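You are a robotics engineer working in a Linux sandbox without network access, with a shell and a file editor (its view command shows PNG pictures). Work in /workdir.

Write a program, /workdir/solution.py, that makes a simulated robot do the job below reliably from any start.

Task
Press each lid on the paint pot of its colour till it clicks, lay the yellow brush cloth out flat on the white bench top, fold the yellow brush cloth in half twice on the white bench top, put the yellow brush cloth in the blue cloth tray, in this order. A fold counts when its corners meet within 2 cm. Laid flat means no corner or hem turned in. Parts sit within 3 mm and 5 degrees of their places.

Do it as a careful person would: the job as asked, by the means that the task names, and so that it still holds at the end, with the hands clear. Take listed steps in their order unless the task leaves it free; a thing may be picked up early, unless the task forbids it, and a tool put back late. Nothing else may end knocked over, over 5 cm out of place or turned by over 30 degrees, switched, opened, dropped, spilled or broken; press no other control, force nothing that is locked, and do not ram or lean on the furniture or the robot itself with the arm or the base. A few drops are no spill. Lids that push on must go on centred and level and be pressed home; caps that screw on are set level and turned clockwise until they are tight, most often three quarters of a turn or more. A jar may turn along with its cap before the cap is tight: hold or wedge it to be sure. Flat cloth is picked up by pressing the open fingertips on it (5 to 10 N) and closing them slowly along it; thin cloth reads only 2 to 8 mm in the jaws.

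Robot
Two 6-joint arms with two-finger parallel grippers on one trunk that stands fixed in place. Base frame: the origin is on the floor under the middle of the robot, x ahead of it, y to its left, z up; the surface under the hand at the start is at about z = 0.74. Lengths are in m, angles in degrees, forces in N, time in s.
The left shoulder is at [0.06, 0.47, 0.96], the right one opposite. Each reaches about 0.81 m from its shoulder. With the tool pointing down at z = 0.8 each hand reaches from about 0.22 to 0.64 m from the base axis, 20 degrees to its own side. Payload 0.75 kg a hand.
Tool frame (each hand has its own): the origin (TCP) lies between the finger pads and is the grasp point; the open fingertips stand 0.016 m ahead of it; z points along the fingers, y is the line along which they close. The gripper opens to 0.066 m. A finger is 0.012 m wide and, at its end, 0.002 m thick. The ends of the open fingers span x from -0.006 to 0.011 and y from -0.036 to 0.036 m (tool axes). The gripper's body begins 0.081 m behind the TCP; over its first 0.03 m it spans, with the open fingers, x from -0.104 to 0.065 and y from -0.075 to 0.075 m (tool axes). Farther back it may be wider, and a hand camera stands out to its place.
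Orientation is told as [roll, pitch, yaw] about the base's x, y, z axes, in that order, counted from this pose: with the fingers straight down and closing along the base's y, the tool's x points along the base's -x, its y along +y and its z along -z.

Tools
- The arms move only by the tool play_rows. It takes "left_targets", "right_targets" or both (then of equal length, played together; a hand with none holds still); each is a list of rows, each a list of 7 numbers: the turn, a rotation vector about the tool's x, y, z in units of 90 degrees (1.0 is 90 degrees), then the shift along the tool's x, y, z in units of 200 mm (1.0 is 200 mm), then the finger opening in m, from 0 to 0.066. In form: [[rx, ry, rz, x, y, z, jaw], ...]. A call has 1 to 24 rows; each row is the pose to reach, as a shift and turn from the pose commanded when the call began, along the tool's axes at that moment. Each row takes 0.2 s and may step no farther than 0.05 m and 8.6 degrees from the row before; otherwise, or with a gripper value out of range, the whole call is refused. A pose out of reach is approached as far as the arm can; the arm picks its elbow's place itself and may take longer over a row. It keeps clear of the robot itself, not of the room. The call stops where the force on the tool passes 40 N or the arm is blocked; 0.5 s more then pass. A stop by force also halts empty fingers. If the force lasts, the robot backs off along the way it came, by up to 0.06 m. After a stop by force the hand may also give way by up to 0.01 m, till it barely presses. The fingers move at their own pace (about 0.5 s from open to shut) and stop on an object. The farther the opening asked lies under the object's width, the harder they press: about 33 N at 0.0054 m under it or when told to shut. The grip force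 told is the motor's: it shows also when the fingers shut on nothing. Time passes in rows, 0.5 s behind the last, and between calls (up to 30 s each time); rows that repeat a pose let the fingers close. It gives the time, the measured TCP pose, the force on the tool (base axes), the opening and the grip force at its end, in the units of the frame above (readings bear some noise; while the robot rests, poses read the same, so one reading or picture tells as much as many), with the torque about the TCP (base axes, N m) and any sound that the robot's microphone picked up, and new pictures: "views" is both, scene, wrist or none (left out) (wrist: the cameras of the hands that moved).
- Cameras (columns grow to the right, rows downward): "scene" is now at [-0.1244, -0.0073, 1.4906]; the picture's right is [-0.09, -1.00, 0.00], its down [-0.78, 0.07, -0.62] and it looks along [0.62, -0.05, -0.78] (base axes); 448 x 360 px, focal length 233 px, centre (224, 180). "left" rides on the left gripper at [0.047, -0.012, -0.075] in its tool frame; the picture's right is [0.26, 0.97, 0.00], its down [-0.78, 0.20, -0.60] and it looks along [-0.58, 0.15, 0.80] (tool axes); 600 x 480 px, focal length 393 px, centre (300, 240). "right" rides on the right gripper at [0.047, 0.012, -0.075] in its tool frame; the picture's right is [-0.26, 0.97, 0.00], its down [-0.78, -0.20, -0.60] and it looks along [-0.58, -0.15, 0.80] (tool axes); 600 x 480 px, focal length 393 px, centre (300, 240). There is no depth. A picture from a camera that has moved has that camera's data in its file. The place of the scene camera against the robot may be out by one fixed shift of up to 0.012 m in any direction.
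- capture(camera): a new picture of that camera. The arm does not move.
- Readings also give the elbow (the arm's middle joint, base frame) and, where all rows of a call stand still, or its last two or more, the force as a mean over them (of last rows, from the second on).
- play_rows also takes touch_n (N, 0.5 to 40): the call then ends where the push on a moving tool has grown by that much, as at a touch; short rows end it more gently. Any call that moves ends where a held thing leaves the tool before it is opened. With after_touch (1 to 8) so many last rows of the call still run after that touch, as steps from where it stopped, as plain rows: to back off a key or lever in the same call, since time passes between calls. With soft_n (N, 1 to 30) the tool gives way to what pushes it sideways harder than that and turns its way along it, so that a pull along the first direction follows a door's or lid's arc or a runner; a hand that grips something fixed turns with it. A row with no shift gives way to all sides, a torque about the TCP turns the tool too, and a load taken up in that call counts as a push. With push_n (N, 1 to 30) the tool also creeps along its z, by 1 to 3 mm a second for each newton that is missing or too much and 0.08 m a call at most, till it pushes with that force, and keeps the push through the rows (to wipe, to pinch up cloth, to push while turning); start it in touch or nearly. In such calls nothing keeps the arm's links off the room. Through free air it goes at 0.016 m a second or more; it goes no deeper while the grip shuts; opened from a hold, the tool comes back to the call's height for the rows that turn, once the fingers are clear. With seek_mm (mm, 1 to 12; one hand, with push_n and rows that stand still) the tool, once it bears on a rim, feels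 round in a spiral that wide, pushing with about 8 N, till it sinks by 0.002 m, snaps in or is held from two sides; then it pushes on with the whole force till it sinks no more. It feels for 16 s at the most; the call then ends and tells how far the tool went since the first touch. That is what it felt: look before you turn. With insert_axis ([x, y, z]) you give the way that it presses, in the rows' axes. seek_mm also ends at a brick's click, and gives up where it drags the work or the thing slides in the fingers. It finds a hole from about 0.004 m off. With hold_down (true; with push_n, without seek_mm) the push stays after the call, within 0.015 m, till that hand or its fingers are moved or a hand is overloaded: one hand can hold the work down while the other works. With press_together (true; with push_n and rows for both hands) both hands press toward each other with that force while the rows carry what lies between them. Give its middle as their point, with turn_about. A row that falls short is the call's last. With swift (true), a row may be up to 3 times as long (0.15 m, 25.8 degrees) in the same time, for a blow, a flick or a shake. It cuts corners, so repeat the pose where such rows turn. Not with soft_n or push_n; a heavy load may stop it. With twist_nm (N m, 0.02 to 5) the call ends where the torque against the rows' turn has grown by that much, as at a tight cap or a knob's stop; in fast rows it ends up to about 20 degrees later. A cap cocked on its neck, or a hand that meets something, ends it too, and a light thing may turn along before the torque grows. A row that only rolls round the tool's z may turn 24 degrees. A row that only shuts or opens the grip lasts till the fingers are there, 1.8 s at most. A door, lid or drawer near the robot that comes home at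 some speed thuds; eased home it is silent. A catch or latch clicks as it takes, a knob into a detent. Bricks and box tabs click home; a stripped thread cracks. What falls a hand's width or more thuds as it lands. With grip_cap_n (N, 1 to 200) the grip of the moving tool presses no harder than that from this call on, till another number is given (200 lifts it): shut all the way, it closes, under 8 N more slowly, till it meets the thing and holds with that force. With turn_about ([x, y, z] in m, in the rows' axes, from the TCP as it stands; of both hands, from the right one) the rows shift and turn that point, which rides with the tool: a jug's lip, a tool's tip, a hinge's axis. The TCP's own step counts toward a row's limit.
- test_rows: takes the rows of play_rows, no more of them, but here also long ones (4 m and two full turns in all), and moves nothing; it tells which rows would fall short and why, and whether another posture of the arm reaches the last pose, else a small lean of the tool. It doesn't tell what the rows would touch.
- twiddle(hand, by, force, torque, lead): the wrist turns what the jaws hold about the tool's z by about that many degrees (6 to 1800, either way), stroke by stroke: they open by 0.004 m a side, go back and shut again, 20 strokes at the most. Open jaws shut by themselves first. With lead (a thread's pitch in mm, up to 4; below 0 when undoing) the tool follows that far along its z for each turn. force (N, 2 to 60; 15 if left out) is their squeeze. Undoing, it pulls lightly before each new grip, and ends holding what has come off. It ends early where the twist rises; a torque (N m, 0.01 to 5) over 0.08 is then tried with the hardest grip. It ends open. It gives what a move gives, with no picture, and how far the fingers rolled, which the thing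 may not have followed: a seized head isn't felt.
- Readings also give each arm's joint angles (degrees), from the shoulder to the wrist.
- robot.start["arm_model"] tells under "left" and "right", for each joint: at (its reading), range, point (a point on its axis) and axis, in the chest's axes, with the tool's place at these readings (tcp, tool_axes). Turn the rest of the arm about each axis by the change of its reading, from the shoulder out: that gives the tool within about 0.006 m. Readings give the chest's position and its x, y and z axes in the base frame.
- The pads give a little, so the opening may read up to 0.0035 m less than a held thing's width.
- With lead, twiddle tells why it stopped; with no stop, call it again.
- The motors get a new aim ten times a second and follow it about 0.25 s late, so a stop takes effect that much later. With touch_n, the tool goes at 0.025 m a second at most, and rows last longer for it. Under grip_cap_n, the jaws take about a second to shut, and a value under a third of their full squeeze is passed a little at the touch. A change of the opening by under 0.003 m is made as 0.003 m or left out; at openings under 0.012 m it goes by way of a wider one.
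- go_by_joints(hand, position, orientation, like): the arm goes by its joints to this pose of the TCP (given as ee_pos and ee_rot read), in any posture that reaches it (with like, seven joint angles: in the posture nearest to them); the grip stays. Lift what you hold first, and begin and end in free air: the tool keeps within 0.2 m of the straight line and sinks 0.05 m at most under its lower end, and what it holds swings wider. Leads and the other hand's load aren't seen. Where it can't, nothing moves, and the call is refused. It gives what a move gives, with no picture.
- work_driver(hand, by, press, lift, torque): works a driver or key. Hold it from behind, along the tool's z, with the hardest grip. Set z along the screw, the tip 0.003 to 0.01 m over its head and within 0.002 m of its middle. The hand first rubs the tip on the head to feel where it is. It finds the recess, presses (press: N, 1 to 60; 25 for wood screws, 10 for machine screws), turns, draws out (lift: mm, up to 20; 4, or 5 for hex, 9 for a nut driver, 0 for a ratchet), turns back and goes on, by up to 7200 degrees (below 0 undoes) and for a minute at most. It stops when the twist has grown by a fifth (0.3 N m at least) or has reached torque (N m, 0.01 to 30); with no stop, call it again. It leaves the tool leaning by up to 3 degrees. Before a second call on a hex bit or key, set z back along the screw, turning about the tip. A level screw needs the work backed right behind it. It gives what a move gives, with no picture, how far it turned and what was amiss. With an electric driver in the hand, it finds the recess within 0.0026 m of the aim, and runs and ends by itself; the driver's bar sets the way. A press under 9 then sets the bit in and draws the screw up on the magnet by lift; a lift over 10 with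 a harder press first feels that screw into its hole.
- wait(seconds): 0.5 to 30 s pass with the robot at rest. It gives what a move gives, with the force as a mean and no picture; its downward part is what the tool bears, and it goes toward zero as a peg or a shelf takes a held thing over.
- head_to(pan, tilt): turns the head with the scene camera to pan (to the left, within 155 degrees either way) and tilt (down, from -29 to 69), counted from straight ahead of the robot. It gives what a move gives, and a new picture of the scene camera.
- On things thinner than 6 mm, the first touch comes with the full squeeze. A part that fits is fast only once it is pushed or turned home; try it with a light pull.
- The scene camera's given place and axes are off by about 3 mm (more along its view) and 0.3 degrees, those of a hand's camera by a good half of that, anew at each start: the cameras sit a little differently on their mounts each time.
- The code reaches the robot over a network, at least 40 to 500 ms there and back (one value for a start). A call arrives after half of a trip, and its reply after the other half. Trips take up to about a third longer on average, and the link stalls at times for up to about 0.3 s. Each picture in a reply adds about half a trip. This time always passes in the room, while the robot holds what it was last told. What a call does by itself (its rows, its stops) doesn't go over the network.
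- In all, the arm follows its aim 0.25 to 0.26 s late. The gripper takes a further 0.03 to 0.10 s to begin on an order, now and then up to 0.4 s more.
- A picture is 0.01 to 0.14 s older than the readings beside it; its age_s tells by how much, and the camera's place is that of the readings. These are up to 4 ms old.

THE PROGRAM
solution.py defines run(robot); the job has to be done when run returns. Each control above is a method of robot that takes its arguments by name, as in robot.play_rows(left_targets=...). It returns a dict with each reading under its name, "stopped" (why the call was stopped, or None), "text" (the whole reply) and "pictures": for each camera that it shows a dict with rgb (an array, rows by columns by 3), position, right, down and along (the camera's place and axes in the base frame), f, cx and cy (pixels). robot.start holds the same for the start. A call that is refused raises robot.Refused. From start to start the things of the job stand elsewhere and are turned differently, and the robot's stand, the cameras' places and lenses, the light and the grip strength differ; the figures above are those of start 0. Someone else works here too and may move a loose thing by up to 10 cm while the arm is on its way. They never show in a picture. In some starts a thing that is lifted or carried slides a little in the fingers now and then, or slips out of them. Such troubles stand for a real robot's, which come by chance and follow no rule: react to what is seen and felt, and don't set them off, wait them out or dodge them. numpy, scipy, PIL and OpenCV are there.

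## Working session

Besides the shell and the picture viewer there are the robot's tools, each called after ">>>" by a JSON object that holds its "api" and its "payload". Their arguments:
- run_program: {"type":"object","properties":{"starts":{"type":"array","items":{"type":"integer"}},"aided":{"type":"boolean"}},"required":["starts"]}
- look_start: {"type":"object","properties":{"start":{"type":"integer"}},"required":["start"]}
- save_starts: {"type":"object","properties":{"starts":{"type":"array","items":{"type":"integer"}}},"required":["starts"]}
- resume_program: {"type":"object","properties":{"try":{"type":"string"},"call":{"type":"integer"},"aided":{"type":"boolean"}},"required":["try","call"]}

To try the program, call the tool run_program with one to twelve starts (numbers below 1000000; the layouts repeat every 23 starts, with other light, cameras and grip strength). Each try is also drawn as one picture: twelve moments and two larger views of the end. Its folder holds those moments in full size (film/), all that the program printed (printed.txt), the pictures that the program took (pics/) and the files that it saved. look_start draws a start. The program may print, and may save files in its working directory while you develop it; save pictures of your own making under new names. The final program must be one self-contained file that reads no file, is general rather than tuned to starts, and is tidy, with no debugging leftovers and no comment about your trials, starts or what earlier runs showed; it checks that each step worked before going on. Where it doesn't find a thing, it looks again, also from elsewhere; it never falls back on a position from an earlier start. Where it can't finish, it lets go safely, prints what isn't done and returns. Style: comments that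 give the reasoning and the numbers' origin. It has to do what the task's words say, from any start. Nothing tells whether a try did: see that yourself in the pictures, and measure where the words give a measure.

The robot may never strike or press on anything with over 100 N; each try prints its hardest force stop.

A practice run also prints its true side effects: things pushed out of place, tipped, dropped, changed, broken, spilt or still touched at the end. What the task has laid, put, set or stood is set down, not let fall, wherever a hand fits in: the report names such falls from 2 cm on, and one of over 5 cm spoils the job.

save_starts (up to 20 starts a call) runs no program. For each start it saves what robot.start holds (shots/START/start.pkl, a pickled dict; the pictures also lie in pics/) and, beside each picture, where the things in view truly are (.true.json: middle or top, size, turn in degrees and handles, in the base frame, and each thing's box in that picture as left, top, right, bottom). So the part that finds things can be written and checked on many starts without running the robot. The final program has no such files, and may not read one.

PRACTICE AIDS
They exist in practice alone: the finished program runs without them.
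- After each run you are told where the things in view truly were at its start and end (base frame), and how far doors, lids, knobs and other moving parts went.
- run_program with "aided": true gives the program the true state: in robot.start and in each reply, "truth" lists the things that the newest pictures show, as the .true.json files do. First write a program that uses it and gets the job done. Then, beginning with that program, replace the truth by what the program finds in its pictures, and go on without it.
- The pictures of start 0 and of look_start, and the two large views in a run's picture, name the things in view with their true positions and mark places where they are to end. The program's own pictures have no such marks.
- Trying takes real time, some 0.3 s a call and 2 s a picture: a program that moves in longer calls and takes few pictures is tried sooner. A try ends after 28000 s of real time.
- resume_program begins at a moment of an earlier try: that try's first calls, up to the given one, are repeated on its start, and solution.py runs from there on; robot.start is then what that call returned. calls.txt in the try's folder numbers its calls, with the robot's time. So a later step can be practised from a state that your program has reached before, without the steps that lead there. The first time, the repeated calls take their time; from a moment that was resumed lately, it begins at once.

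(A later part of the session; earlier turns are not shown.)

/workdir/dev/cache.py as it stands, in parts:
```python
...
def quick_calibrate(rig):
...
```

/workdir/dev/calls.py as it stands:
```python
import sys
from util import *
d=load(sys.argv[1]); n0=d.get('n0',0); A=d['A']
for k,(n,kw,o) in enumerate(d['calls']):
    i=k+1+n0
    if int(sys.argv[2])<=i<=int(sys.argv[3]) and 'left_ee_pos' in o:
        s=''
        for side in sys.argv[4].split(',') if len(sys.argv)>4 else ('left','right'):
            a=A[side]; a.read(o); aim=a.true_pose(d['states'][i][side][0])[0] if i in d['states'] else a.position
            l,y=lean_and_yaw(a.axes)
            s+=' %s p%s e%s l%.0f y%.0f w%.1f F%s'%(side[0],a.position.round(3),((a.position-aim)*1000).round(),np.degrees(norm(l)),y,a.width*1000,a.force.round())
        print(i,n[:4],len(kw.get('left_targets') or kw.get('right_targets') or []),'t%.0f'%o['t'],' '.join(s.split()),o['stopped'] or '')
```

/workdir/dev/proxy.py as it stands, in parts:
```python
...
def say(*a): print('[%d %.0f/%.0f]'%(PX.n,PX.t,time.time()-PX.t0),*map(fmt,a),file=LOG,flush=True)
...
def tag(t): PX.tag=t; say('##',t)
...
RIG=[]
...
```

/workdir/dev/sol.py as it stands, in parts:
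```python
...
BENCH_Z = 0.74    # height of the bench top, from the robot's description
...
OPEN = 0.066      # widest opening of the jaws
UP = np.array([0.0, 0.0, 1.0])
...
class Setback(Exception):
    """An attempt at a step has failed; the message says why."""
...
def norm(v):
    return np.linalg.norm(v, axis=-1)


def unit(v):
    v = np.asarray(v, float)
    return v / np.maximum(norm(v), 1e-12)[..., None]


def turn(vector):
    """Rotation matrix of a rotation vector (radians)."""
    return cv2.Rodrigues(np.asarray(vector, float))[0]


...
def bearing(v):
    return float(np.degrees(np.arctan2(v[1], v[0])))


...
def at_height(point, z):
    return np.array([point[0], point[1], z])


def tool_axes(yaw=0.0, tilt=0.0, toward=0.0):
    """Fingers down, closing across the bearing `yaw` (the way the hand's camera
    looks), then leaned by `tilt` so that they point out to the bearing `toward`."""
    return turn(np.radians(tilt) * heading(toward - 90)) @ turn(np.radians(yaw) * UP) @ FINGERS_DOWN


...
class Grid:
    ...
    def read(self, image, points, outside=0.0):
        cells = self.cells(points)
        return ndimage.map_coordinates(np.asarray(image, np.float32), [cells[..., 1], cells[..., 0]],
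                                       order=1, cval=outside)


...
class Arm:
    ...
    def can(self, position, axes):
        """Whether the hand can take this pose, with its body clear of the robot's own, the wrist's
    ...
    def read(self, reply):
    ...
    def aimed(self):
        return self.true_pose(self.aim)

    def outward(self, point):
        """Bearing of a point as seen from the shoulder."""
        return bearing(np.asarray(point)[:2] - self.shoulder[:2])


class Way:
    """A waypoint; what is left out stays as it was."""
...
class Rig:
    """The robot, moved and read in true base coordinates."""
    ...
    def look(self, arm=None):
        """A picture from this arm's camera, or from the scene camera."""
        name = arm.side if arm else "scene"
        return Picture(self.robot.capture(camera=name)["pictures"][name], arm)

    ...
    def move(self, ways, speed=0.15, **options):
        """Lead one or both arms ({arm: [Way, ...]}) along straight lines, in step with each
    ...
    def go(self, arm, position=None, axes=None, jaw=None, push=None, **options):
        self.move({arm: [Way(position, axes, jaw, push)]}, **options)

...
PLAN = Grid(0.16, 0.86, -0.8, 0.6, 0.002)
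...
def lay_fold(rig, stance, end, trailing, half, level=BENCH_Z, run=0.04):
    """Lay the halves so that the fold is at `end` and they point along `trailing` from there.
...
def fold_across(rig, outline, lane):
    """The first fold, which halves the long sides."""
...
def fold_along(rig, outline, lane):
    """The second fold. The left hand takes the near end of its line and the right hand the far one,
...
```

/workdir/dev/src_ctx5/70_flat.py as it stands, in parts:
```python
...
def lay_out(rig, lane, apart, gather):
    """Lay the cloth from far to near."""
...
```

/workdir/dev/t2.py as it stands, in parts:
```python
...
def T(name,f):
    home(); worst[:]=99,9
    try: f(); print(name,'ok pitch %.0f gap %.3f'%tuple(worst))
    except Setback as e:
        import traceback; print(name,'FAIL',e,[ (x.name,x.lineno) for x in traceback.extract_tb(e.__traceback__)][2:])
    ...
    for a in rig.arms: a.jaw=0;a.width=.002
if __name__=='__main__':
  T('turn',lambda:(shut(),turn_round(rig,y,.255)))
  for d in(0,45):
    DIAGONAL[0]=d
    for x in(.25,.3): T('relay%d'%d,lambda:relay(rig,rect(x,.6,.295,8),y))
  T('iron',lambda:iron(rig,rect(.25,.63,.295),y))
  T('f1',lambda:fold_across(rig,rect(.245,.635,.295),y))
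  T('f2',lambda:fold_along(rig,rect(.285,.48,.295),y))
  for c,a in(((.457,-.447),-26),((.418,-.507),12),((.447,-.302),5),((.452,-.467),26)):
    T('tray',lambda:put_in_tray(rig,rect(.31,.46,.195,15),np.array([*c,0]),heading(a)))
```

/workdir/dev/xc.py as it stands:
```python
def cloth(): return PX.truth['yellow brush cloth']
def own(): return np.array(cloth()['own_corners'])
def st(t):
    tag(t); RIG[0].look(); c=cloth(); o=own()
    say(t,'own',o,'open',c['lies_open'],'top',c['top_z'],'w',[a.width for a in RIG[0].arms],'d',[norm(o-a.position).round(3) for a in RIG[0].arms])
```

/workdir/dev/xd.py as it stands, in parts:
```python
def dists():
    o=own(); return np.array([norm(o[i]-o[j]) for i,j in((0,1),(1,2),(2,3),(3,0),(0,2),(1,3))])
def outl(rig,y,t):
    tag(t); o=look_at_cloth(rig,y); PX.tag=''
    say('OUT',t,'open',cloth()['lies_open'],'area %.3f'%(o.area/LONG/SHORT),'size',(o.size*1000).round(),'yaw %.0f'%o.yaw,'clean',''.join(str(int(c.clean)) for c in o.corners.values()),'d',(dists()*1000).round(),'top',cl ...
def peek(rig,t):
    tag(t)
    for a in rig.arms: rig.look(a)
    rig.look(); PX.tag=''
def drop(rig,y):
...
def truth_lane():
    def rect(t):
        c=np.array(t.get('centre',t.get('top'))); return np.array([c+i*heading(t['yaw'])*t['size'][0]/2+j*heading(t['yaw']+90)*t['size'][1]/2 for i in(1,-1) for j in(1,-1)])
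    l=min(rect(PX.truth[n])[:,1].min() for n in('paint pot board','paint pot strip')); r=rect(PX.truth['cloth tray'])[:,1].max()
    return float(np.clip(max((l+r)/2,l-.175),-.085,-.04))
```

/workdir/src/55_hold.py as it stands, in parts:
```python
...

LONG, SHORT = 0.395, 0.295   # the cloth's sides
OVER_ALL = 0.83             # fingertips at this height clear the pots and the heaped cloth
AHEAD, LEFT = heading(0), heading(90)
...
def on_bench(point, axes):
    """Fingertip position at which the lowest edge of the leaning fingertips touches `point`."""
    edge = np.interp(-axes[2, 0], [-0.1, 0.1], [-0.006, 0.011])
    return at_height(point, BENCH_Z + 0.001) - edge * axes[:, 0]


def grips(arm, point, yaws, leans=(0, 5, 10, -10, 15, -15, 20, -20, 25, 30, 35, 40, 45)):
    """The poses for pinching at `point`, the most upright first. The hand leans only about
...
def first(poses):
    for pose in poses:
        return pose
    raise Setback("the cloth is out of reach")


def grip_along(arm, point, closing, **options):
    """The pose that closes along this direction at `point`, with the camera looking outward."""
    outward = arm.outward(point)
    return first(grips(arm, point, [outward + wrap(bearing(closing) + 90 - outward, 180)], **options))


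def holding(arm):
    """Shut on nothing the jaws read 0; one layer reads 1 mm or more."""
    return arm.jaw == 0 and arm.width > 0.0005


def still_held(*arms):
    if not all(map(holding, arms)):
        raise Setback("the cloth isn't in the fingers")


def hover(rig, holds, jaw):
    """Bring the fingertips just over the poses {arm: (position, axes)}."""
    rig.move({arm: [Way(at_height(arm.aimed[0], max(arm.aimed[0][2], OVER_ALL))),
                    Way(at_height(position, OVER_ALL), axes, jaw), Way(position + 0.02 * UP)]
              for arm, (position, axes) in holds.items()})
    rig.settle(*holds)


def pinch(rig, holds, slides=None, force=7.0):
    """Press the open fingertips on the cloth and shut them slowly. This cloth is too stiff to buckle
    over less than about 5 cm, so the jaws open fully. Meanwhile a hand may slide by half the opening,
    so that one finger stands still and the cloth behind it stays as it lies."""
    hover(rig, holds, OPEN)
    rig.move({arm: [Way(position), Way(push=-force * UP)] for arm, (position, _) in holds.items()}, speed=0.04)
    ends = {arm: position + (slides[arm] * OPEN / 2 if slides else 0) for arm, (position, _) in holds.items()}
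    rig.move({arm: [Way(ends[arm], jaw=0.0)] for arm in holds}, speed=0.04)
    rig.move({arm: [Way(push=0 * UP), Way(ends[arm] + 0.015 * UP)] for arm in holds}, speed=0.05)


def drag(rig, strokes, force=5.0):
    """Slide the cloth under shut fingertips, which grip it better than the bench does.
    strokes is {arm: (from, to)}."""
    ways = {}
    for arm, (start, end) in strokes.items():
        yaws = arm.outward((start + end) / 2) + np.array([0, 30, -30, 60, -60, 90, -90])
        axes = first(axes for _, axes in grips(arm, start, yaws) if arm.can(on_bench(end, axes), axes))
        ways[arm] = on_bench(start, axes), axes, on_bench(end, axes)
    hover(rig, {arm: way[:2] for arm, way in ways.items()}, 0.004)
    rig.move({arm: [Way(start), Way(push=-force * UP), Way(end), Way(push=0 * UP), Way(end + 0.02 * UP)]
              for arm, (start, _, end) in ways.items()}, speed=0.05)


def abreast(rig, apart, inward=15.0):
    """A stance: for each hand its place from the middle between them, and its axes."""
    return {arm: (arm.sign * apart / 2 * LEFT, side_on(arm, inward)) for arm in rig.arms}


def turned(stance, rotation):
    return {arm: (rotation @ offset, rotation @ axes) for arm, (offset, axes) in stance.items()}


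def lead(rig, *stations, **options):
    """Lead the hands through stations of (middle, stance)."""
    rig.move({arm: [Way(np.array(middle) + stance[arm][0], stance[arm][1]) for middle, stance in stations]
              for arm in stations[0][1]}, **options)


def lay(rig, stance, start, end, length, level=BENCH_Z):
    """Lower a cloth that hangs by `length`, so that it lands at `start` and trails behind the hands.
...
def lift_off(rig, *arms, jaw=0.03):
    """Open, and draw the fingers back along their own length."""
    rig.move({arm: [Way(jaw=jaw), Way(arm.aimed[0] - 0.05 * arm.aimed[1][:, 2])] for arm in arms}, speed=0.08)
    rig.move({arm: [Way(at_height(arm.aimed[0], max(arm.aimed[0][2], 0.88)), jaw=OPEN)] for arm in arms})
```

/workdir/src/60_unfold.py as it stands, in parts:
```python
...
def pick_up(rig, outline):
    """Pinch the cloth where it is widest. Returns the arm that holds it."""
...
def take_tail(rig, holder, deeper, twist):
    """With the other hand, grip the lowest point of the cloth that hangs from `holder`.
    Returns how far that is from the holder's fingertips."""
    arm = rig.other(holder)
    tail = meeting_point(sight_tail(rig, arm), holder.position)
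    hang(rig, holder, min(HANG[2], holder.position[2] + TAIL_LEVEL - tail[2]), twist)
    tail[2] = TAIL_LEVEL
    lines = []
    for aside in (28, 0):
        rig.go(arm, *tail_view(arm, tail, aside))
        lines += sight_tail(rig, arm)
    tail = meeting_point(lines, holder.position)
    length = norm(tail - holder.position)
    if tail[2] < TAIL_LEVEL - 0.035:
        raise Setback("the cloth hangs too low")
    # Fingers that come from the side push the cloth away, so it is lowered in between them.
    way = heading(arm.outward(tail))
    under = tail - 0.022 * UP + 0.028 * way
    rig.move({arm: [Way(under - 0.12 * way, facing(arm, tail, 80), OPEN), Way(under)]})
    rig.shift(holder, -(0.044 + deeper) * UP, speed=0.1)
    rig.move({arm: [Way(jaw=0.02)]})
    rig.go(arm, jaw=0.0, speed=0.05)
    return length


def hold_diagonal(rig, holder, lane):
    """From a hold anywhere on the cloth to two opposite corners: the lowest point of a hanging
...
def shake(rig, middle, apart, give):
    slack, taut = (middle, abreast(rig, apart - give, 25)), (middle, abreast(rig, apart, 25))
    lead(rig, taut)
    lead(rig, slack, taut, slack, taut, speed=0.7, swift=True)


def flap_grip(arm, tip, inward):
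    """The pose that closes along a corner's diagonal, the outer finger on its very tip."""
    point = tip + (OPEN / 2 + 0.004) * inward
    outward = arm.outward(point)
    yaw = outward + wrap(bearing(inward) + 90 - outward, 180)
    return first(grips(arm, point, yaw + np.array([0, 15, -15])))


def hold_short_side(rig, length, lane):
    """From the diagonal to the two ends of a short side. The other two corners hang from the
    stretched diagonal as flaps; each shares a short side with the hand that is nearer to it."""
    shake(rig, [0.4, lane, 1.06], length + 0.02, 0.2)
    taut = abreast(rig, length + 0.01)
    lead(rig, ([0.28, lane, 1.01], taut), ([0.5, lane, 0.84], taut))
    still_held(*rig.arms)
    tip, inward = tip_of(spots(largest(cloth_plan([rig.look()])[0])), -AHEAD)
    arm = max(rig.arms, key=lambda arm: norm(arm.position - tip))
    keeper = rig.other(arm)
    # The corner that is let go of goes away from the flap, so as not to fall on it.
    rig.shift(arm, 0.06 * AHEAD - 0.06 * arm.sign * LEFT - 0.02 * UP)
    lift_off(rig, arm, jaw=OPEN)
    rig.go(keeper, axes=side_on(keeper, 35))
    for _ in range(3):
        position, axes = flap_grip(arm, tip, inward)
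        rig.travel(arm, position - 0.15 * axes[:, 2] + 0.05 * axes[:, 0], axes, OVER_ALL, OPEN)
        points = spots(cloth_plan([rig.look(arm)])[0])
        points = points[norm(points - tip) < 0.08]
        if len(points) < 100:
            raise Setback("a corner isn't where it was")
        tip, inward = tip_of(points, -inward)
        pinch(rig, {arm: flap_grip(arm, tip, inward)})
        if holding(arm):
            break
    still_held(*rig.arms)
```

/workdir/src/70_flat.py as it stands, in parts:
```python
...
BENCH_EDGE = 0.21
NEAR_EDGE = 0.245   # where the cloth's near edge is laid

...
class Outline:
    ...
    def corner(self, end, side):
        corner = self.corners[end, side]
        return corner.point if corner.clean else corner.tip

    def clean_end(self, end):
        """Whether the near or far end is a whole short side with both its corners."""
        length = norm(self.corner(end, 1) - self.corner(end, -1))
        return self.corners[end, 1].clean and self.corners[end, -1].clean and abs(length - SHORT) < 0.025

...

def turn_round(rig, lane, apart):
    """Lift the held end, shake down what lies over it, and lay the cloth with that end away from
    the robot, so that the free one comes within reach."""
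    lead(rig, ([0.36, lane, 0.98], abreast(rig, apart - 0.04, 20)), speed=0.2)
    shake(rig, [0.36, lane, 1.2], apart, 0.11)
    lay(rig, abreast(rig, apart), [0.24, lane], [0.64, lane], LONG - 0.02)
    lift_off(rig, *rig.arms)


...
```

View /workdir/dev/a.png

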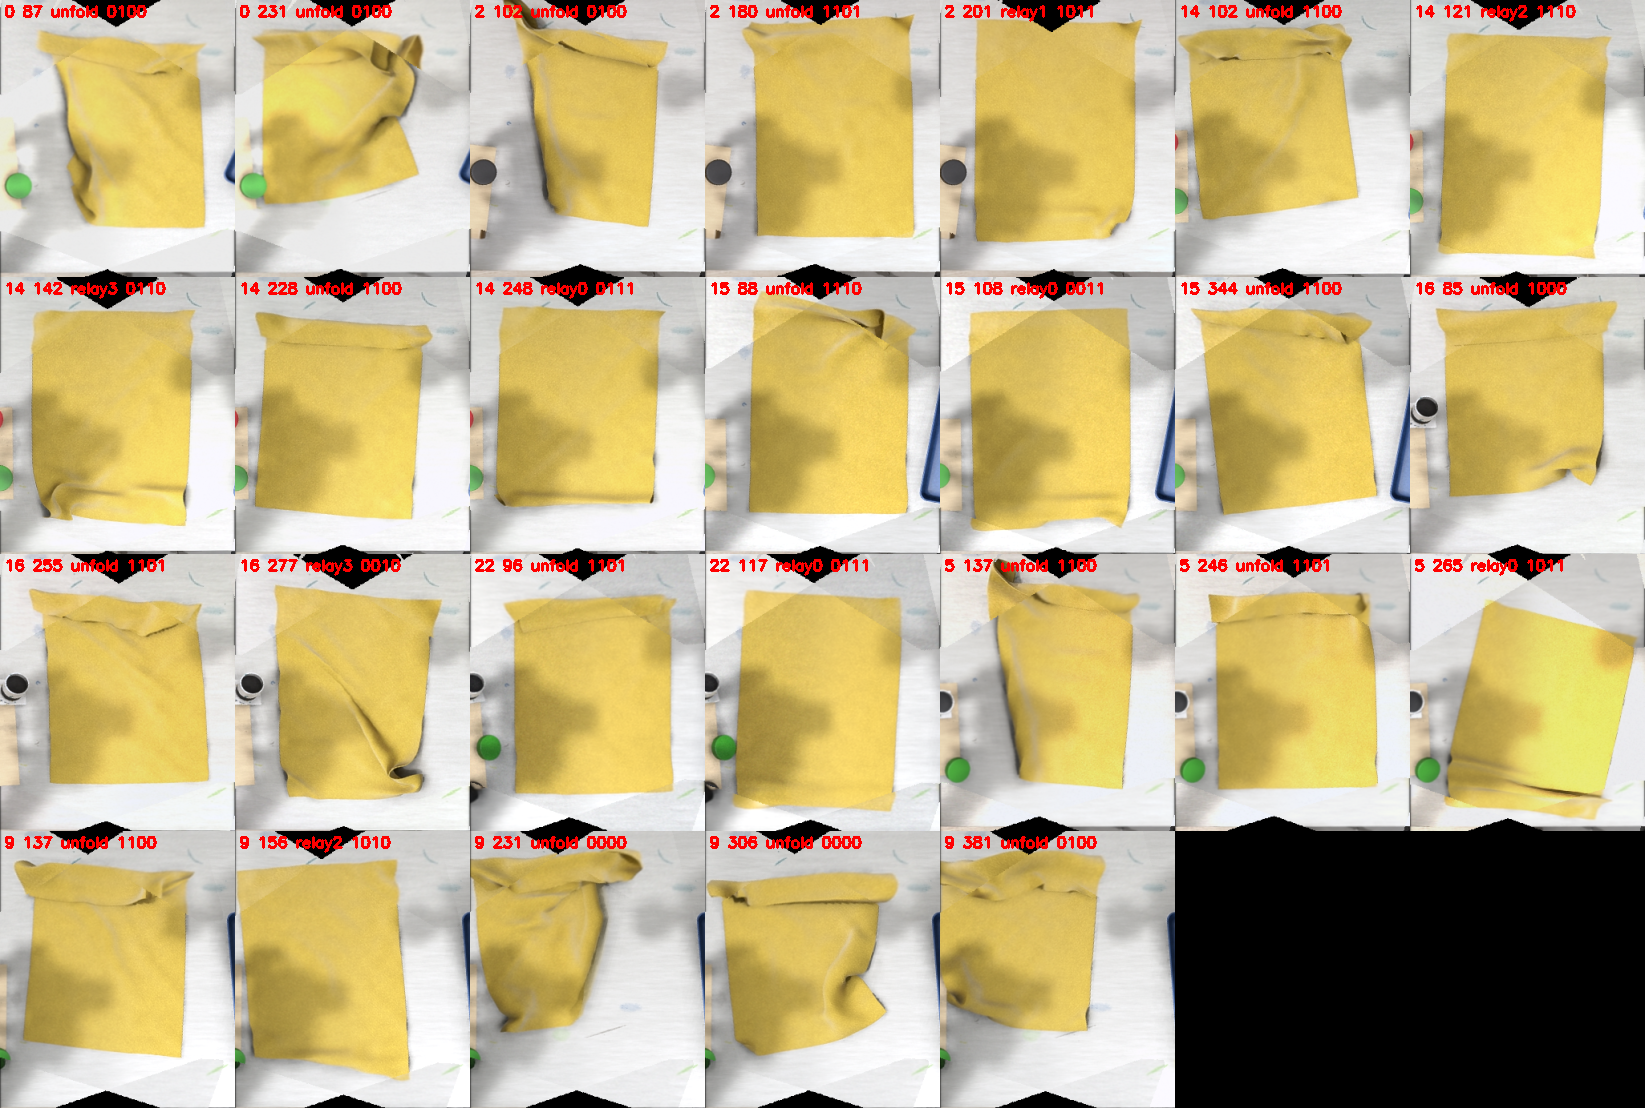

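```bash
cd /workdir; cat dev/xc.py | tail -2; cd dev; for x in "0 118 138" "16 345 370" "0 270 292"; do set -- $x; echo == $x; python3 calls.py 024_start$1 $2 $3 | sed -E 's/ e\[[^]]*\]//g; s/ F\[[^]]*\]//g' | cut -c1-120; done
```

```text
    tag(t); RIG[0].look(); c=cloth(); o=own()
    say(t,'own',o,'open',c['lies_open'],'top',c['top_z'],'w',[a.width for a in RIG[0].arms],'d',[norm(o-a.position).round(3) for a in RIG[0].arms])
== 0 118 138
119 play 17 t271 l p[ 0.45 -0.03 1.332] l78 y-52 w1.9 r p[ 0.326 -0.172 0.918] l68 y48 w65.9 
120 play 11 t274 l p[ 0.45 -0.03 1.332] l78 y-52 w1.9 r p[ 0.384 -0.194 0.89 ] l68 y81 w65.9 
122 play 10 t277 l p[ 0.45 -0.03 1.332] l78 y-52 w1.9 r p[ 0.302 -0.157 0.89 ] l68 y52 w65.9 
124 play 9 t280 l p[ 0.45 -0.03 1.332] l78 y-52 w1.9 r p[ 0.382 -0.02 0.867] l80 y54 w65.9 
125 play 5 t282 l p[ 0.451 -0.03 1.287] l78 y-52 w1.9 r p[ 0.382 -0.02 0.867] l80 y54 w65.9 
126 play 3 t284 l p[ 0.451 -0.03 1.287] l78 y-52 w1.9 r p[ 0.383 -0.02 0.868] l80 y55 w20.0 
127 play 6 t287 l p[ 0.451 -0.03 1.287] l78 y-52 w1.9 r p[ 0.384 -0.021 0.867] l80 y54 w0.8 
128 play 15 t290 l p[0.45 0.031 1.131] l30 y-49 w1.9 r p[ 0.449 -0.178 1.029] l80 y55 w0.8 
129 go_b 0 t293 l p[0.45 0.032 1.131] l30 y-49 w1.9 r p[ 0.547 -0.203 1.066] l72 y40 w0.8 
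130 go_b 0 t294 l p[0.451 0.031 1.126] l30 y-48 w1.9 r p[ 0.575 -0.216 1.094] l58 y29 w0.8 
131 go_b 0 t296 l p[0.451 0.031 1.126] l30 y-48 w1.9 r p[ 0.45 -0.183 1.152] l20 y36 w0.8 
132 play 12 t300 l p[0.399 0.16 1.06 ] l25 y-90 w1.9 r p[ 0.399 -0.309 1.061] l25 y90 w0.5 
133 play 6 t302 l p[0.402 0.162 1.063] l25 y-90 w1.9 r p[ 0.4 -0.312 1.06 ] l25 y90 w0.5 
134 play 17 t306 l p[0.5 0.157 0.842] l15 y-90 w1.9 r p[ 0.499 -0.304 0.841] l15 y90 w0.5 
135 play 3 t308 l p[0.5 0.157 0.842] l15 y-90 w1.9 r p[ 0.499 -0.304 0.84 ] l15 y90 w65.6 
136 play 4 t309 l p[0.501 0.157 0.842] l15 y-90 w1.9 r p[ 0.5 -0.304 0.899] l15 y90 w65.6 
137 go_b 0 t312 l p[0.501 0.156 0.842] l15 y-90 w1.9 r p[ 0.323 -0.418 1.022] l0 y1 w65.6 
138 play 8 t314 l p[0.498 0.158 0.993] l15 y-90 w1.9 r p[ 0.321 -0.418 1.021] l0 y1 w65.6 
== 16 345 370
345 go_b 0 t824 l p[0.322 0.418 1.021] l0 y0 w65.7 r p[ 0.451 -0.03 1.367] l77 y49 w1.1 
346 go_b 0 t827 l p[0.337 0.119 0.92 ] l69 y-52 w65.7 r p[ 0.451 -0.03 1.367] l77 y48 w1.1 
347 wait 0 t828 l p[0.337 0.12 0.92 ] l69 y-52 w65.7 r p[ 0.451 -0.03 1.367] l77 y48 w1.1 
349 play 15 t833 l p[0.336 0.12 0.919] l68 y-52 w65.7 r p[ 0.451 -0.032 1.351] l72 y48 w1.1 
350 play 8 t835 l p[0.439 0.218 0.889] l68 y-73 w65.7 r p[ 0.45 -0.032 1.351] l73 y48 w1.1 
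352 play 10 t838 l p[0.36 0.169 0.889] l68 y-45 w65.7 r p[ 0.451 -0.032 1.352] l73 y48 w1.1 
354 play 11 t842 l p[ 0.541 -0.013 0.861] l80 y-45 w65.7 r p[ 0.45 -0.032 1.352] l73 y48 w1.1 
355 play 5 t844 l p[ 0.541 -0.013 0.861] l80 y-45 w65.7 r p[ 0.451 -0.03 1.305] l73 y49 w1.1 
356 play 3 t846 l p[ 0.541 -0.013 0.862] l80 y-45 w19.8 r p[ 0.451 -0.03 1.305] l73 y49 w1.1 
357 play 6 t849 l p[ 0.541 -0.013 0.862] l80 y-45 w1.5 r p[ 0.451 -0.03 1.305] l73 y49 w1.1 
358 play 15 t852 l p[0.451 0.027 1.03 ] l80 y-45 w1.5 r p[ 0.45 -0.18 1.127] l8 y37 w1.1 
359 go_b 0 t856 l p[0.447 0.028 1.153] l34 y-49 w1.9 r p[ 0.45 -0.18 1.127] l8 y37 w0.8 
360 play 12 t859 l p[0.399 0.169 1.06 ] l25 y-90 w1.5 r p[ 0.4 -0.323 1.061] l25 y90 w0.0 
361 play 6 t861 l p[0.402 0.17 1.06 ] l25 y-90 w1.5 r p[ 0.401 -0.324 1.061] l25 y90 w0.0 
362 play 17 t865 l p[0.499 0.167 0.842] l15 y-90 w1.5 r p[ 0.497 -0.319 0.84 ] l15 y90 w0.0 
363 play 3 t867 l p[0.499 0.167 0.842] l15 y-90 w1.5 r p[ 0.498 -0.32 0.84 ] l15 y90 w65.7 
364 play 4 t869 l p[0.499 0.167 0.842] l15 y-90 w1.5 r p[ 0.498 -0.32 0.898] l15 y90 w65.7 
365 go_b 0 t871 l p[0.499 0.167 0.842] l15 y-90 w1.5 r p[ 0.322 -0.418 1.021] l1 y1 w65.7 
366 play 8 t873 l p[0.5 0.167 0.996] l15 y-90 w1.5 r p[ 0.322 -0.418 1.021] l0 y1 w65.7 
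367 play 12 t876 l p[ 0.419 -0.079 1.145] l48 y-57 w1.5 r p[ 0.322 -0.418 1.021] l0 y1 w65.7 
368 play 13 t880 l p[ 0.479 -0.077 0.833] l48 y-57 w1.5 r p[ 0.321 -0.419 1.02 ] l0 y1 w65.7 
369 play 3 t882 l p[ 0.478 -0.078 0.833] l49 y-57 w66.1 r p[ 0.321 -0.419 1.02 ] l0 y1 w65.7 
370 play 5 t884 l p[ 0.478 -0.077 0.897] l48 y-57 w66.1 r p[ 0.321 -0.419 1.02 ] l0 y1 w65.7 
== 0 270 292
271 play 17 t633 l p[ 0.452 -0.029 1.303] l71 y-52 w1.9 r p[ 0.325 -0.171 0.919] l68 y48 w65.9 
272 play 8 t635 l p[ 0.452 -0.029 1.303] l71 y-52 w1.9 r p[ 0.422 -0.25 0.89 ] l68 y71 w65.9 
274 play 10 t638 l p[ 0.451 -0.029 1.303] l71 y-52 w1.9 r p[ 0.345 -0.202 0.89 ] l68 y43 w65.9 
276 play 10 t642 l p[ 0.451 -0.029 1.303] l71 y-52 w1.9 r p[ 0.487 -0.048 0.862] l80 y44 w65.9 
277 play 5 t644 l p[ 0.452 -0.03 1.258] l72 y-52 w1.9 r p[ 0.488 -0.049 0.863] l80 y44 w65.9 
278 play 3 t645 l p[ 0.452 -0.03 1.258] l72 y-52 w1.9 r p[ 0.488 -0.048 0.864] l80 y45 w20.0 
279 play 6 t648 l p[ 0.452 -0.03 1.258] l72 y-52 w1.9 r p[ 0.489 -0.049 0.864] l80 y44 w0.8 
280 play 14 t652 l p[0.449 0.031 1.132] l31 y-49 w1.9 r p[ 0.451 -0.18 1.032] l80 y44 w0.8 
281 go_b 0 t654 l p[0.45 0.03 1.13] l31 y-49 w1.9 r p[ 0.537 -0.18 1.076] l52 y32 w0.8 
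282 go_b 0 t656 l p[0.45 0.03 1.13] l31 y-49 w1.9 r p[ 0.45 -0.183 1.152] l20 y36 w0.8 
283 play 12 t660 l p[0.4 0.147 1.058] l25 y-90 w1.9 r p[ 0.4 -0.295 1.061] l25 y90 w0.3 
284 play 6 t662 l p[0.401 0.146 1.061] l25 y-90 w1.9 r p[ 0.403 -0.297 1.059] l25 y90 w0.3 
285 play 17 t666 l p[0.499 0.142 0.84 ] l15 y-90 w1.9 r p[ 0.498 -0.288 0.84 ] l15 y90 w0.3 
286 play 3 t668 l p[0.499 0.142 0.84 ] l15 y-90 w1.9 r p[ 0.499 -0.287 0.841] l15 y90 w65.9 
287 play 4 t669 l p[0.499 0.142 0.841] l15 y-90 w1.9 r p[ 0.497 -0.288 0.899] l15 y90 w65.9 
288 go_b 0 t672 l p[0.499 0.142 0.841] l15 y-90 w1.9 r p[ 0.322 -0.418 1.022] l0 y1 w65.9 
289 play 8 t674 l p[0.5 0.142 1. ] l15 y-90 w1.9 r p[ 0.321 -0.419 1.022] l0 y0 w65.9 
290 play 12 t677 l p[ 0.42 -0.075 1.148] l48 y-57 w1.9 r p[ 0.321 -0.419 1.021] l0 y0 w65.9 
291 play 13 t681 l p[ 0.479 -0.075 0.832] l48 y-57 w1.9 r p[ 0.321 -0.419 1.021] l0 y0 w65.9 
292 play 3 t682 l p[ 0.479 -0.076 0.833] l48 y-56 w65.9 r p[ 0.321 -0.419 1.021] l0 y0 w65.9 
```

```bash
cd /workdir; python3 - <<'E'
s=open('src/55_hold.py').read()
s=s.replace("LONG, SHORT = 0.395, 0.295 ","LONG, SHORT = 0.415, 0.294 ")
s=s.replace('''one layer reads 1 mm or more."""
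    return arm.jaw == 0 and arm.width > 0.0005''','''one layer reads 0.3 mm or more."""
    return arm.jaw == 0 and arm.width > 0.00015''')
s=s.replace('''    rig.move({arm: [Way(ends[arm], jaw=0.0)] for arm in holds}, speed=0.04)
''','''    shut(rig, ends, force)
''')
s=s.replace('''def pinch(rig, holds, slides=None, force=7.0):''','''SHUT = dict(step=0.006, ramp=2.0)


def shut(rig, ends, force):
    starts = {arm: arm.aimed[0] for arm in ends}
    shares = np.linspace(0, 1, int(round(OPEN / SHUT["step"])) + 1)[1:]
    rig.move({arm: [Way(starts[arm] + share * (ends[arm] - starts[arm]), jaw=OPEN * (1 - share),
                        push=-(force + SHUT["ramp"] * share) * UP) for share in shares] for arm in ends})


def pinch(rig, holds, slides=None, force=7.0):''')
s=s.replace('''    rig.move({arm: [Way(jaw=jaw), Way(arm.aimed[0] - 0.05 * arm.aimed[1][:, 2])] for arm in arms}, speed=0.08)
''','''    rig.move({arm: [Way(jaw=jaw), Way(arm.aimed[0] - 0.05 * arm.aimed[1][:, 2])] for arm in arms}, speed=0.1)
''')
a=s.index('def drag'); b=s.index('def abreast')
s=s[:a]+'''def stroke(arm, choices):
    """The first of these strokes (from, to) that a hand can make, as fingertip positions and axes."""
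    return first((position, axes, on_bench(end, axes)) for start, end in choices
                 for position, axes in grips(arm, start, arm.outward((start + end) / 2) + np.array([0, 30, -30, 60, -60]))
                 if arm.can(on_bench(end, axes), axes))


def drag(rig, strokes, force=5.0):
    """Slide the cloth under shut fingertips, which grip it better than the bench does."""
    hover(rig, {arm: (start, axes) for arm, (start, axes, _) in strokes.items()}, 0.004)
    rig.move({arm: [Way(start), Way(push=-force * UP), Way(end), Way(push=0 * UP), Way(end + 0.02 * UP)]
              for arm, (start, _, end) in strokes.items()}, speed=0.06)


'''+s[b:]
open('src/55_hold.py','w').write(s)

s=open('src/60_unfold.py').read()
s=s.replace('''    rig.move({arm: [Way(jaw=0.02)]})
    rig.go(arm, jaw=0.0, speed=0.05)
''','''    rig.go(arm, jaw=0.0)
''')
s=s.replace("yaw + np.array([0, 15, -15])))","yaw + np.array([0, 15, -15, 30, -30])))")
s=s.replace("([0.5, lane, 0.84], taut))","([0.52, lane, 0.84], taut))")
open('src/60_unfold.py','w').write(s)

s=open('src/70_flat.py').read()
a=s.index('def turn_round')
s=s[:a]+'''def lay_out(rig, lane, apart):
    """Lay the hanging cloth from far to near, and let go of it at the bench's edge."""
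    stance = abreast(rig, apart)
    lay(rig, stance, [0.675, lane], [0.27, lane], LONG - 0.05)
    lead(rig, ([0.225, lane, BENCH_Z + 0.02], turned(stance, turn(np.radians(28) * LEFT))), speed=0.08)
    still_held(*rig.arms)
    lift_off(rig, *rig.arms, jaw=OPEN)


def shake_out(rig, lane, apart):
    """Lift the held end till the cloth hangs free, and shake down what lies over the held edge."""
    lead(rig, ([0.4, lane, 0.98], abreast(rig, apart - 0.04, 20)), speed=0.2)
    shake(rig, [0.4, lane, 1.2], apart, 0.11)


def take_near_end(rig, outline):
    """Pinch the hem at both near corners, the outer finger just on the cloth. Returns the hands' distance."""
    along = unit(outline.corner(-1, 1) - outline.corner(-1, -1))
    inward = np.cross(along, UP)
    holds = {arm: grip_along(arm, outline.corner(-1, arm.sign) + (OPEN / 2 + 0.003) * inward - arm.sign * 0.014 * along, inward)
             for arm in rig.arms}
    pinch(rig, holds)
    still_held(*rig.arms)
    return norm(rig.left.aimed[0] - rig.right.aimed[0])


def across_at(outline, x):
    """For each side, points of the cloth at this x, from its edge to its middle."""
    ys = outline.points[(abs(outline.points[:, 0] - x) < PLAN.step) & (outline.depth[outline.mask] > 0.02), 1]
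    if not len(ys):
        raise Setback("the cloth doesn't reach the bench's edge")
    return {1: np.linspace([x, ys.max(), 0], [x, ys.mean() + 0.06, 0], 4),
            -1: np.linspace([x, ys.min(), 0], [x, ys.mean() - 0.06, 0], 4)}


def hang_over_edge(rig, outline):
    """Slide the near end over the bench's edge, where it hangs out straight. Two thirds of the
    cloth's length stay on top and hold it there. Returns how far it was moved."""
    far = min(outline.corner(1, side)[0] for side in (1, -1))
    total = max(far - (BENCH_EDGE + 2 / 3 * LONG), 0.0)
    count, moved = int(np.ceil(total / 0.1)), 0.0
    for _ in range(count):   # a longer piece would ruck up ahead of the fingers
        step = total / count
        points = across_at(outline, BENCH_EDGE + 0.02 + step + moved)
        drag(rig, {arm: stroke(arm, [(point - moved * AHEAD, point - (moved + step) * AHEAD) for point in points[arm.sign]])
                   for arm in rig.arms})
        moved += step
    return moved


def draw_back(rig, outline, lane, moved):
    """Draw the cloth by its far corners to its place in the lane."""
    tips = {side: outline.corner(1, side) - moved * AHEAD for side in (1, -1)}
    along = unit(tips[1] - tips[-1])
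    half = norm(tips[1] - tips[-1]) / 2 + 0.003
    drag(rig, {arm: stroke(arm, [(tips[arm.sign] + back * np.cross(UP, along) - arm.sign * 0.025 * along,
                                  np.array([NEAR_EDGE + LONG - back, lane + arm.sign * (half - 0.025), 0]))
                                 for back in (0.04, 0.06, 0.08, 0.1)]) for arm in rig.arms})
'''
s=s.replace("NEAR_EDGE = 0.245 ","NEAR_EDGE = 0.235 ")
open('src/70_flat.py','w').write(s)
E
cat >> dev/xd.py <<'E'
def flatten(rig,y,limit):
    """general loop; returns outline when flat"""
    did='start'; irons=0
    while PX.t<limit:
        try:
            o=outl(rig,y,did); near=o.clean_end(-1); fill=o.area/LONG/SHORT
            far=min(o.corner(1,s)[0] for s in(1,-1))
            if did=='iron' and cloth()['lies_open']>.98 and dists()[4:].min()>.495: return o
            if did in('unfold','relay') and fill>.5 or did=='iron' and not near and fill>.7 and irons<2:
                did='iron'; irons+=1; draw_back(rig,o,y,hang_over_edge(rig,o))
            elif near and fill>.5:
                did='relay'; irons=0; ap=take_near_end(rig,o); shake_out(rig,y,ap); lay_out(rig,y,ap)
            else:
                did='unfold'; irons=0; arm=pick_up(rig,o); L=hold_diagonal(rig,arm,y); hold_short_side(rig,L,y); shake_out(rig,y,.25)
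                tag('hanging'); rig.look(); PX.tag=''; say('HANG',(dists()*1000).round(),[a.width*1000 for a in rig.arms]); lay_out(rig,y,.25)
        except Setback as e:
            say('setback',did,e,[x.name for x in traceback.extract_tb(e.__traceback__)][1:4]); did='drop'; drop(rig,y)
E
cat > dev/x17.py <<'E'
_lift=lift_fold
def lift_fold(rig,holds,half):
    r=_lift(rig,holds,half); peek(rig,'hung'); say('HUNG w',[a.width*1000 for a in holds],'z',own()[:,2]); return r
def trial(rig,holds,closing,name,rng,off=0):
    F=rng.choice([5,8,12]); SHUT['step'],SHUT['ramp']=[(.006,2),(.003,2),(.011,0)][rng.integers(3)]
    rig.look(); o0=own(); t=PX.t; pinch(rig,holds,force=F); w=[a.width*1000 for a in holds]; tag('trial'); rig.look(); PX.tag=''; o1=own()
    mid=np.mean([p for p,_ in holds.values()],axis=0); sg=np.sign((o0-mid)@closing)
    NOTES.append(dict(name=name,F=F,shut=dict(SHUT),off=off,o0=o0,o1=o1,w=w,holds={a.side:h for a,h in holds.items()},pos={a.side:a.position for a in holds},closing=closing))
    say('TRIAL',name,'F',F,SHUT['step'],'off',off,'w',w,'in',(-(o1-o0)@closing*sg*1000).round(),'sg',sg,'%.0fs'%(PX.t-t))
    rig.move({a:[Way(p),Way(push=-6*UP),Way(jaw=OPEN,push=-8*UP),Way(push=0*UP),Way(p+.05*UP)] for a,(p,_) in holds.items()},speed=.05)
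    SHUT.update(step=.006,ramp=2)
def tcorners():
    RIG[0].look(); o=own(); m=o.mean(0); return {(1 if p[0]>m[0] else -1,1 if p[1]>m[1] else -1):p for p in o}
def main(robot):
    rig=Rig(robot); quick_calibrate(rig); rig.look(); y=truth_lane(); say('lane',y); tray=dict(PX.truth['cloth tray'])
    rng=np.random.default_rng(int(abs(rig.robot.start['left_joint angles'][0])*10))
    o=flatten(rig,y,430)
    if o is None: return
    for n in range(7 if PX.t<380 else 0):
        c=tcorners(); m={a:(c[-1,a.sign]+c[1,a.sign])/2 for a in rig.arms}; line=unit(at_height(m[rig.left]-m[rig.right],0)); cl=np.cross(line,UP); off=rng.choice([0,0,.005,.01])
        trial(rig,{a:grip_along(a,m[a]-a.sign*.018*line+off*cl,cl) for a in rig.arms},cl,'one',rng,off)
    o=outl(rig,y,'pre'); draw_back(rig,o,y,0) if o.area<.97*LONG*SHORT else 0
    fold_across(rig,o,y); o=outl(rig,y,'fold1')
    ends={rig.left:-1,rig.right:1}
    for n in range(4):
        m={a:(o.corner(e,1)+o.corner(e,-1))/2 for a,e in ends.items()}; line=unit(m[rig.right]-m[rig.left])
        if n%2:
            holds={a:first(grips(a,m[a]-e*.025*line,[bearing(line)],(20,25,30,15) if e<0 else(-10,-5,0,5))) for a,e in ends.items()}
            for a,(p,ax) in holds.items(): rig.go(a,at_height(p,.88),ax)
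        else: holds={rig.right:first(grips(rig.right,(m[rig.left]+m[rig.right])/2+.01*line,[bearing(line)]))}
        trial(rig,holds,np.cross(UP,line),'two%d'%len(holds),rng); o=outl(rig,y,'between')
    m=np.mean([o.corner(*k) for k in o.corners],axis=0); line=unit(o.corner(1,1)+o.corner(1,-1)-o.corner(-1,1)-o.corner(-1,-1)); a=rig.right
    middle,stance=lift_fold(rig,{a:first(grips(a,m+.005*line,[bearing(line)]))},SHORT/2)
    stance={a:(np.zeros(3),tool_axes(90))}; lead(rig,(middle,stance),speed=.1)
    lay_fold(rig,stance,np.array([.33,y-.03,0]),AHEAD,SHORT/2); o=outl(rig,y,'fold2')
E
echo "trace('take_tail hold_diagonal hold_short_side')" >> dev/xc.py
./build.sh dev/cache.py dev/trace.py dev/xc.py dev/xd.py dev/x17.py; cd dev; python3 - <<'E'
s=open('t2.py').read()
a=s.index("if __name__")
s=s[:a]+'''if __name__=='__main__':
  T('layout',lambda:(shut(),shake_out(rig,y,.25),lay_out(rig,y,.25)))
  T('layout',lambda:(shut(),shake_out(rig,y,.266),lay_out(rig,y,.266)))
  for yaw in(-8,0,8):
    T('near',lambda:take_near_end(rig,rect(.235,.65,.295,yaw)))
    for x in(.58,.62): T('iron',lambda:draw_back(rig,rect(.215,x,.295,yaw),y,hang_over_edge(rig,rect(.215,x,.295,yaw))))
  T('f1',lambda:fold_across(rig,rect(.235,.65,.295),y))
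  T('f2',lambda:fold_along(rig,rect(.28,.49,.295),y))
'''
open('t2.py','w').write(s)
E
for y in -.085 -.04; do echo y $y; python3 t2.py $y; done
```

```text
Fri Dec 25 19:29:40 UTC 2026
y -.085
layout ok pitch 33 gap 0.077
layout ok pitch 32 gap 0.093
near FAIL the cloth is out of reach [('take_near_end', 1541), ('grip_along', 1204), ('first', 1198)]
iron ok pitch 34 gap 0.095
iron ok pitch 35 gap 0.094
near ok pitch 33 gap 0.027
iron ok pitch 33 gap 0.069
iron ok pitch 33 gap 0.091
near FAIL the cloth is out of reach [('take_near_end', 1541), ('grip_along', 1204), ('first', 1198)]
iron ok pitch 32 gap 0.072
iron ok pitch 32 gap 0.073
f1 ok pitch 19 gap 0.019
f2 ok pitch 22 gap 0.041
y -.04
layout ok pitch 34 gap 0.077
layout ok pitch 33 gap 0.093
near FAIL the cloth is out of reach [('take_near_end', 1541), ('grip_along', 1204), ('first', 1198)]
iron ok pitch 25 gap 0.094
iron ok pitch 25 gap 0.092
near ok pitch 37 gap 0.029
iron ok pitch 18 gap 0.094
iron ok pitch 18 gap 0.091
near FAIL the cloth is out of reach [('take_near_end', 1541), ('grip_along', 1204), ('first', 1198)]
iron ok pitch 16 gap 0.094
iron ok pitch 16 gap 0.093
f1 ok pitch 24 gap 0.021
f2 ok pitch 25 gap 0.039
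```

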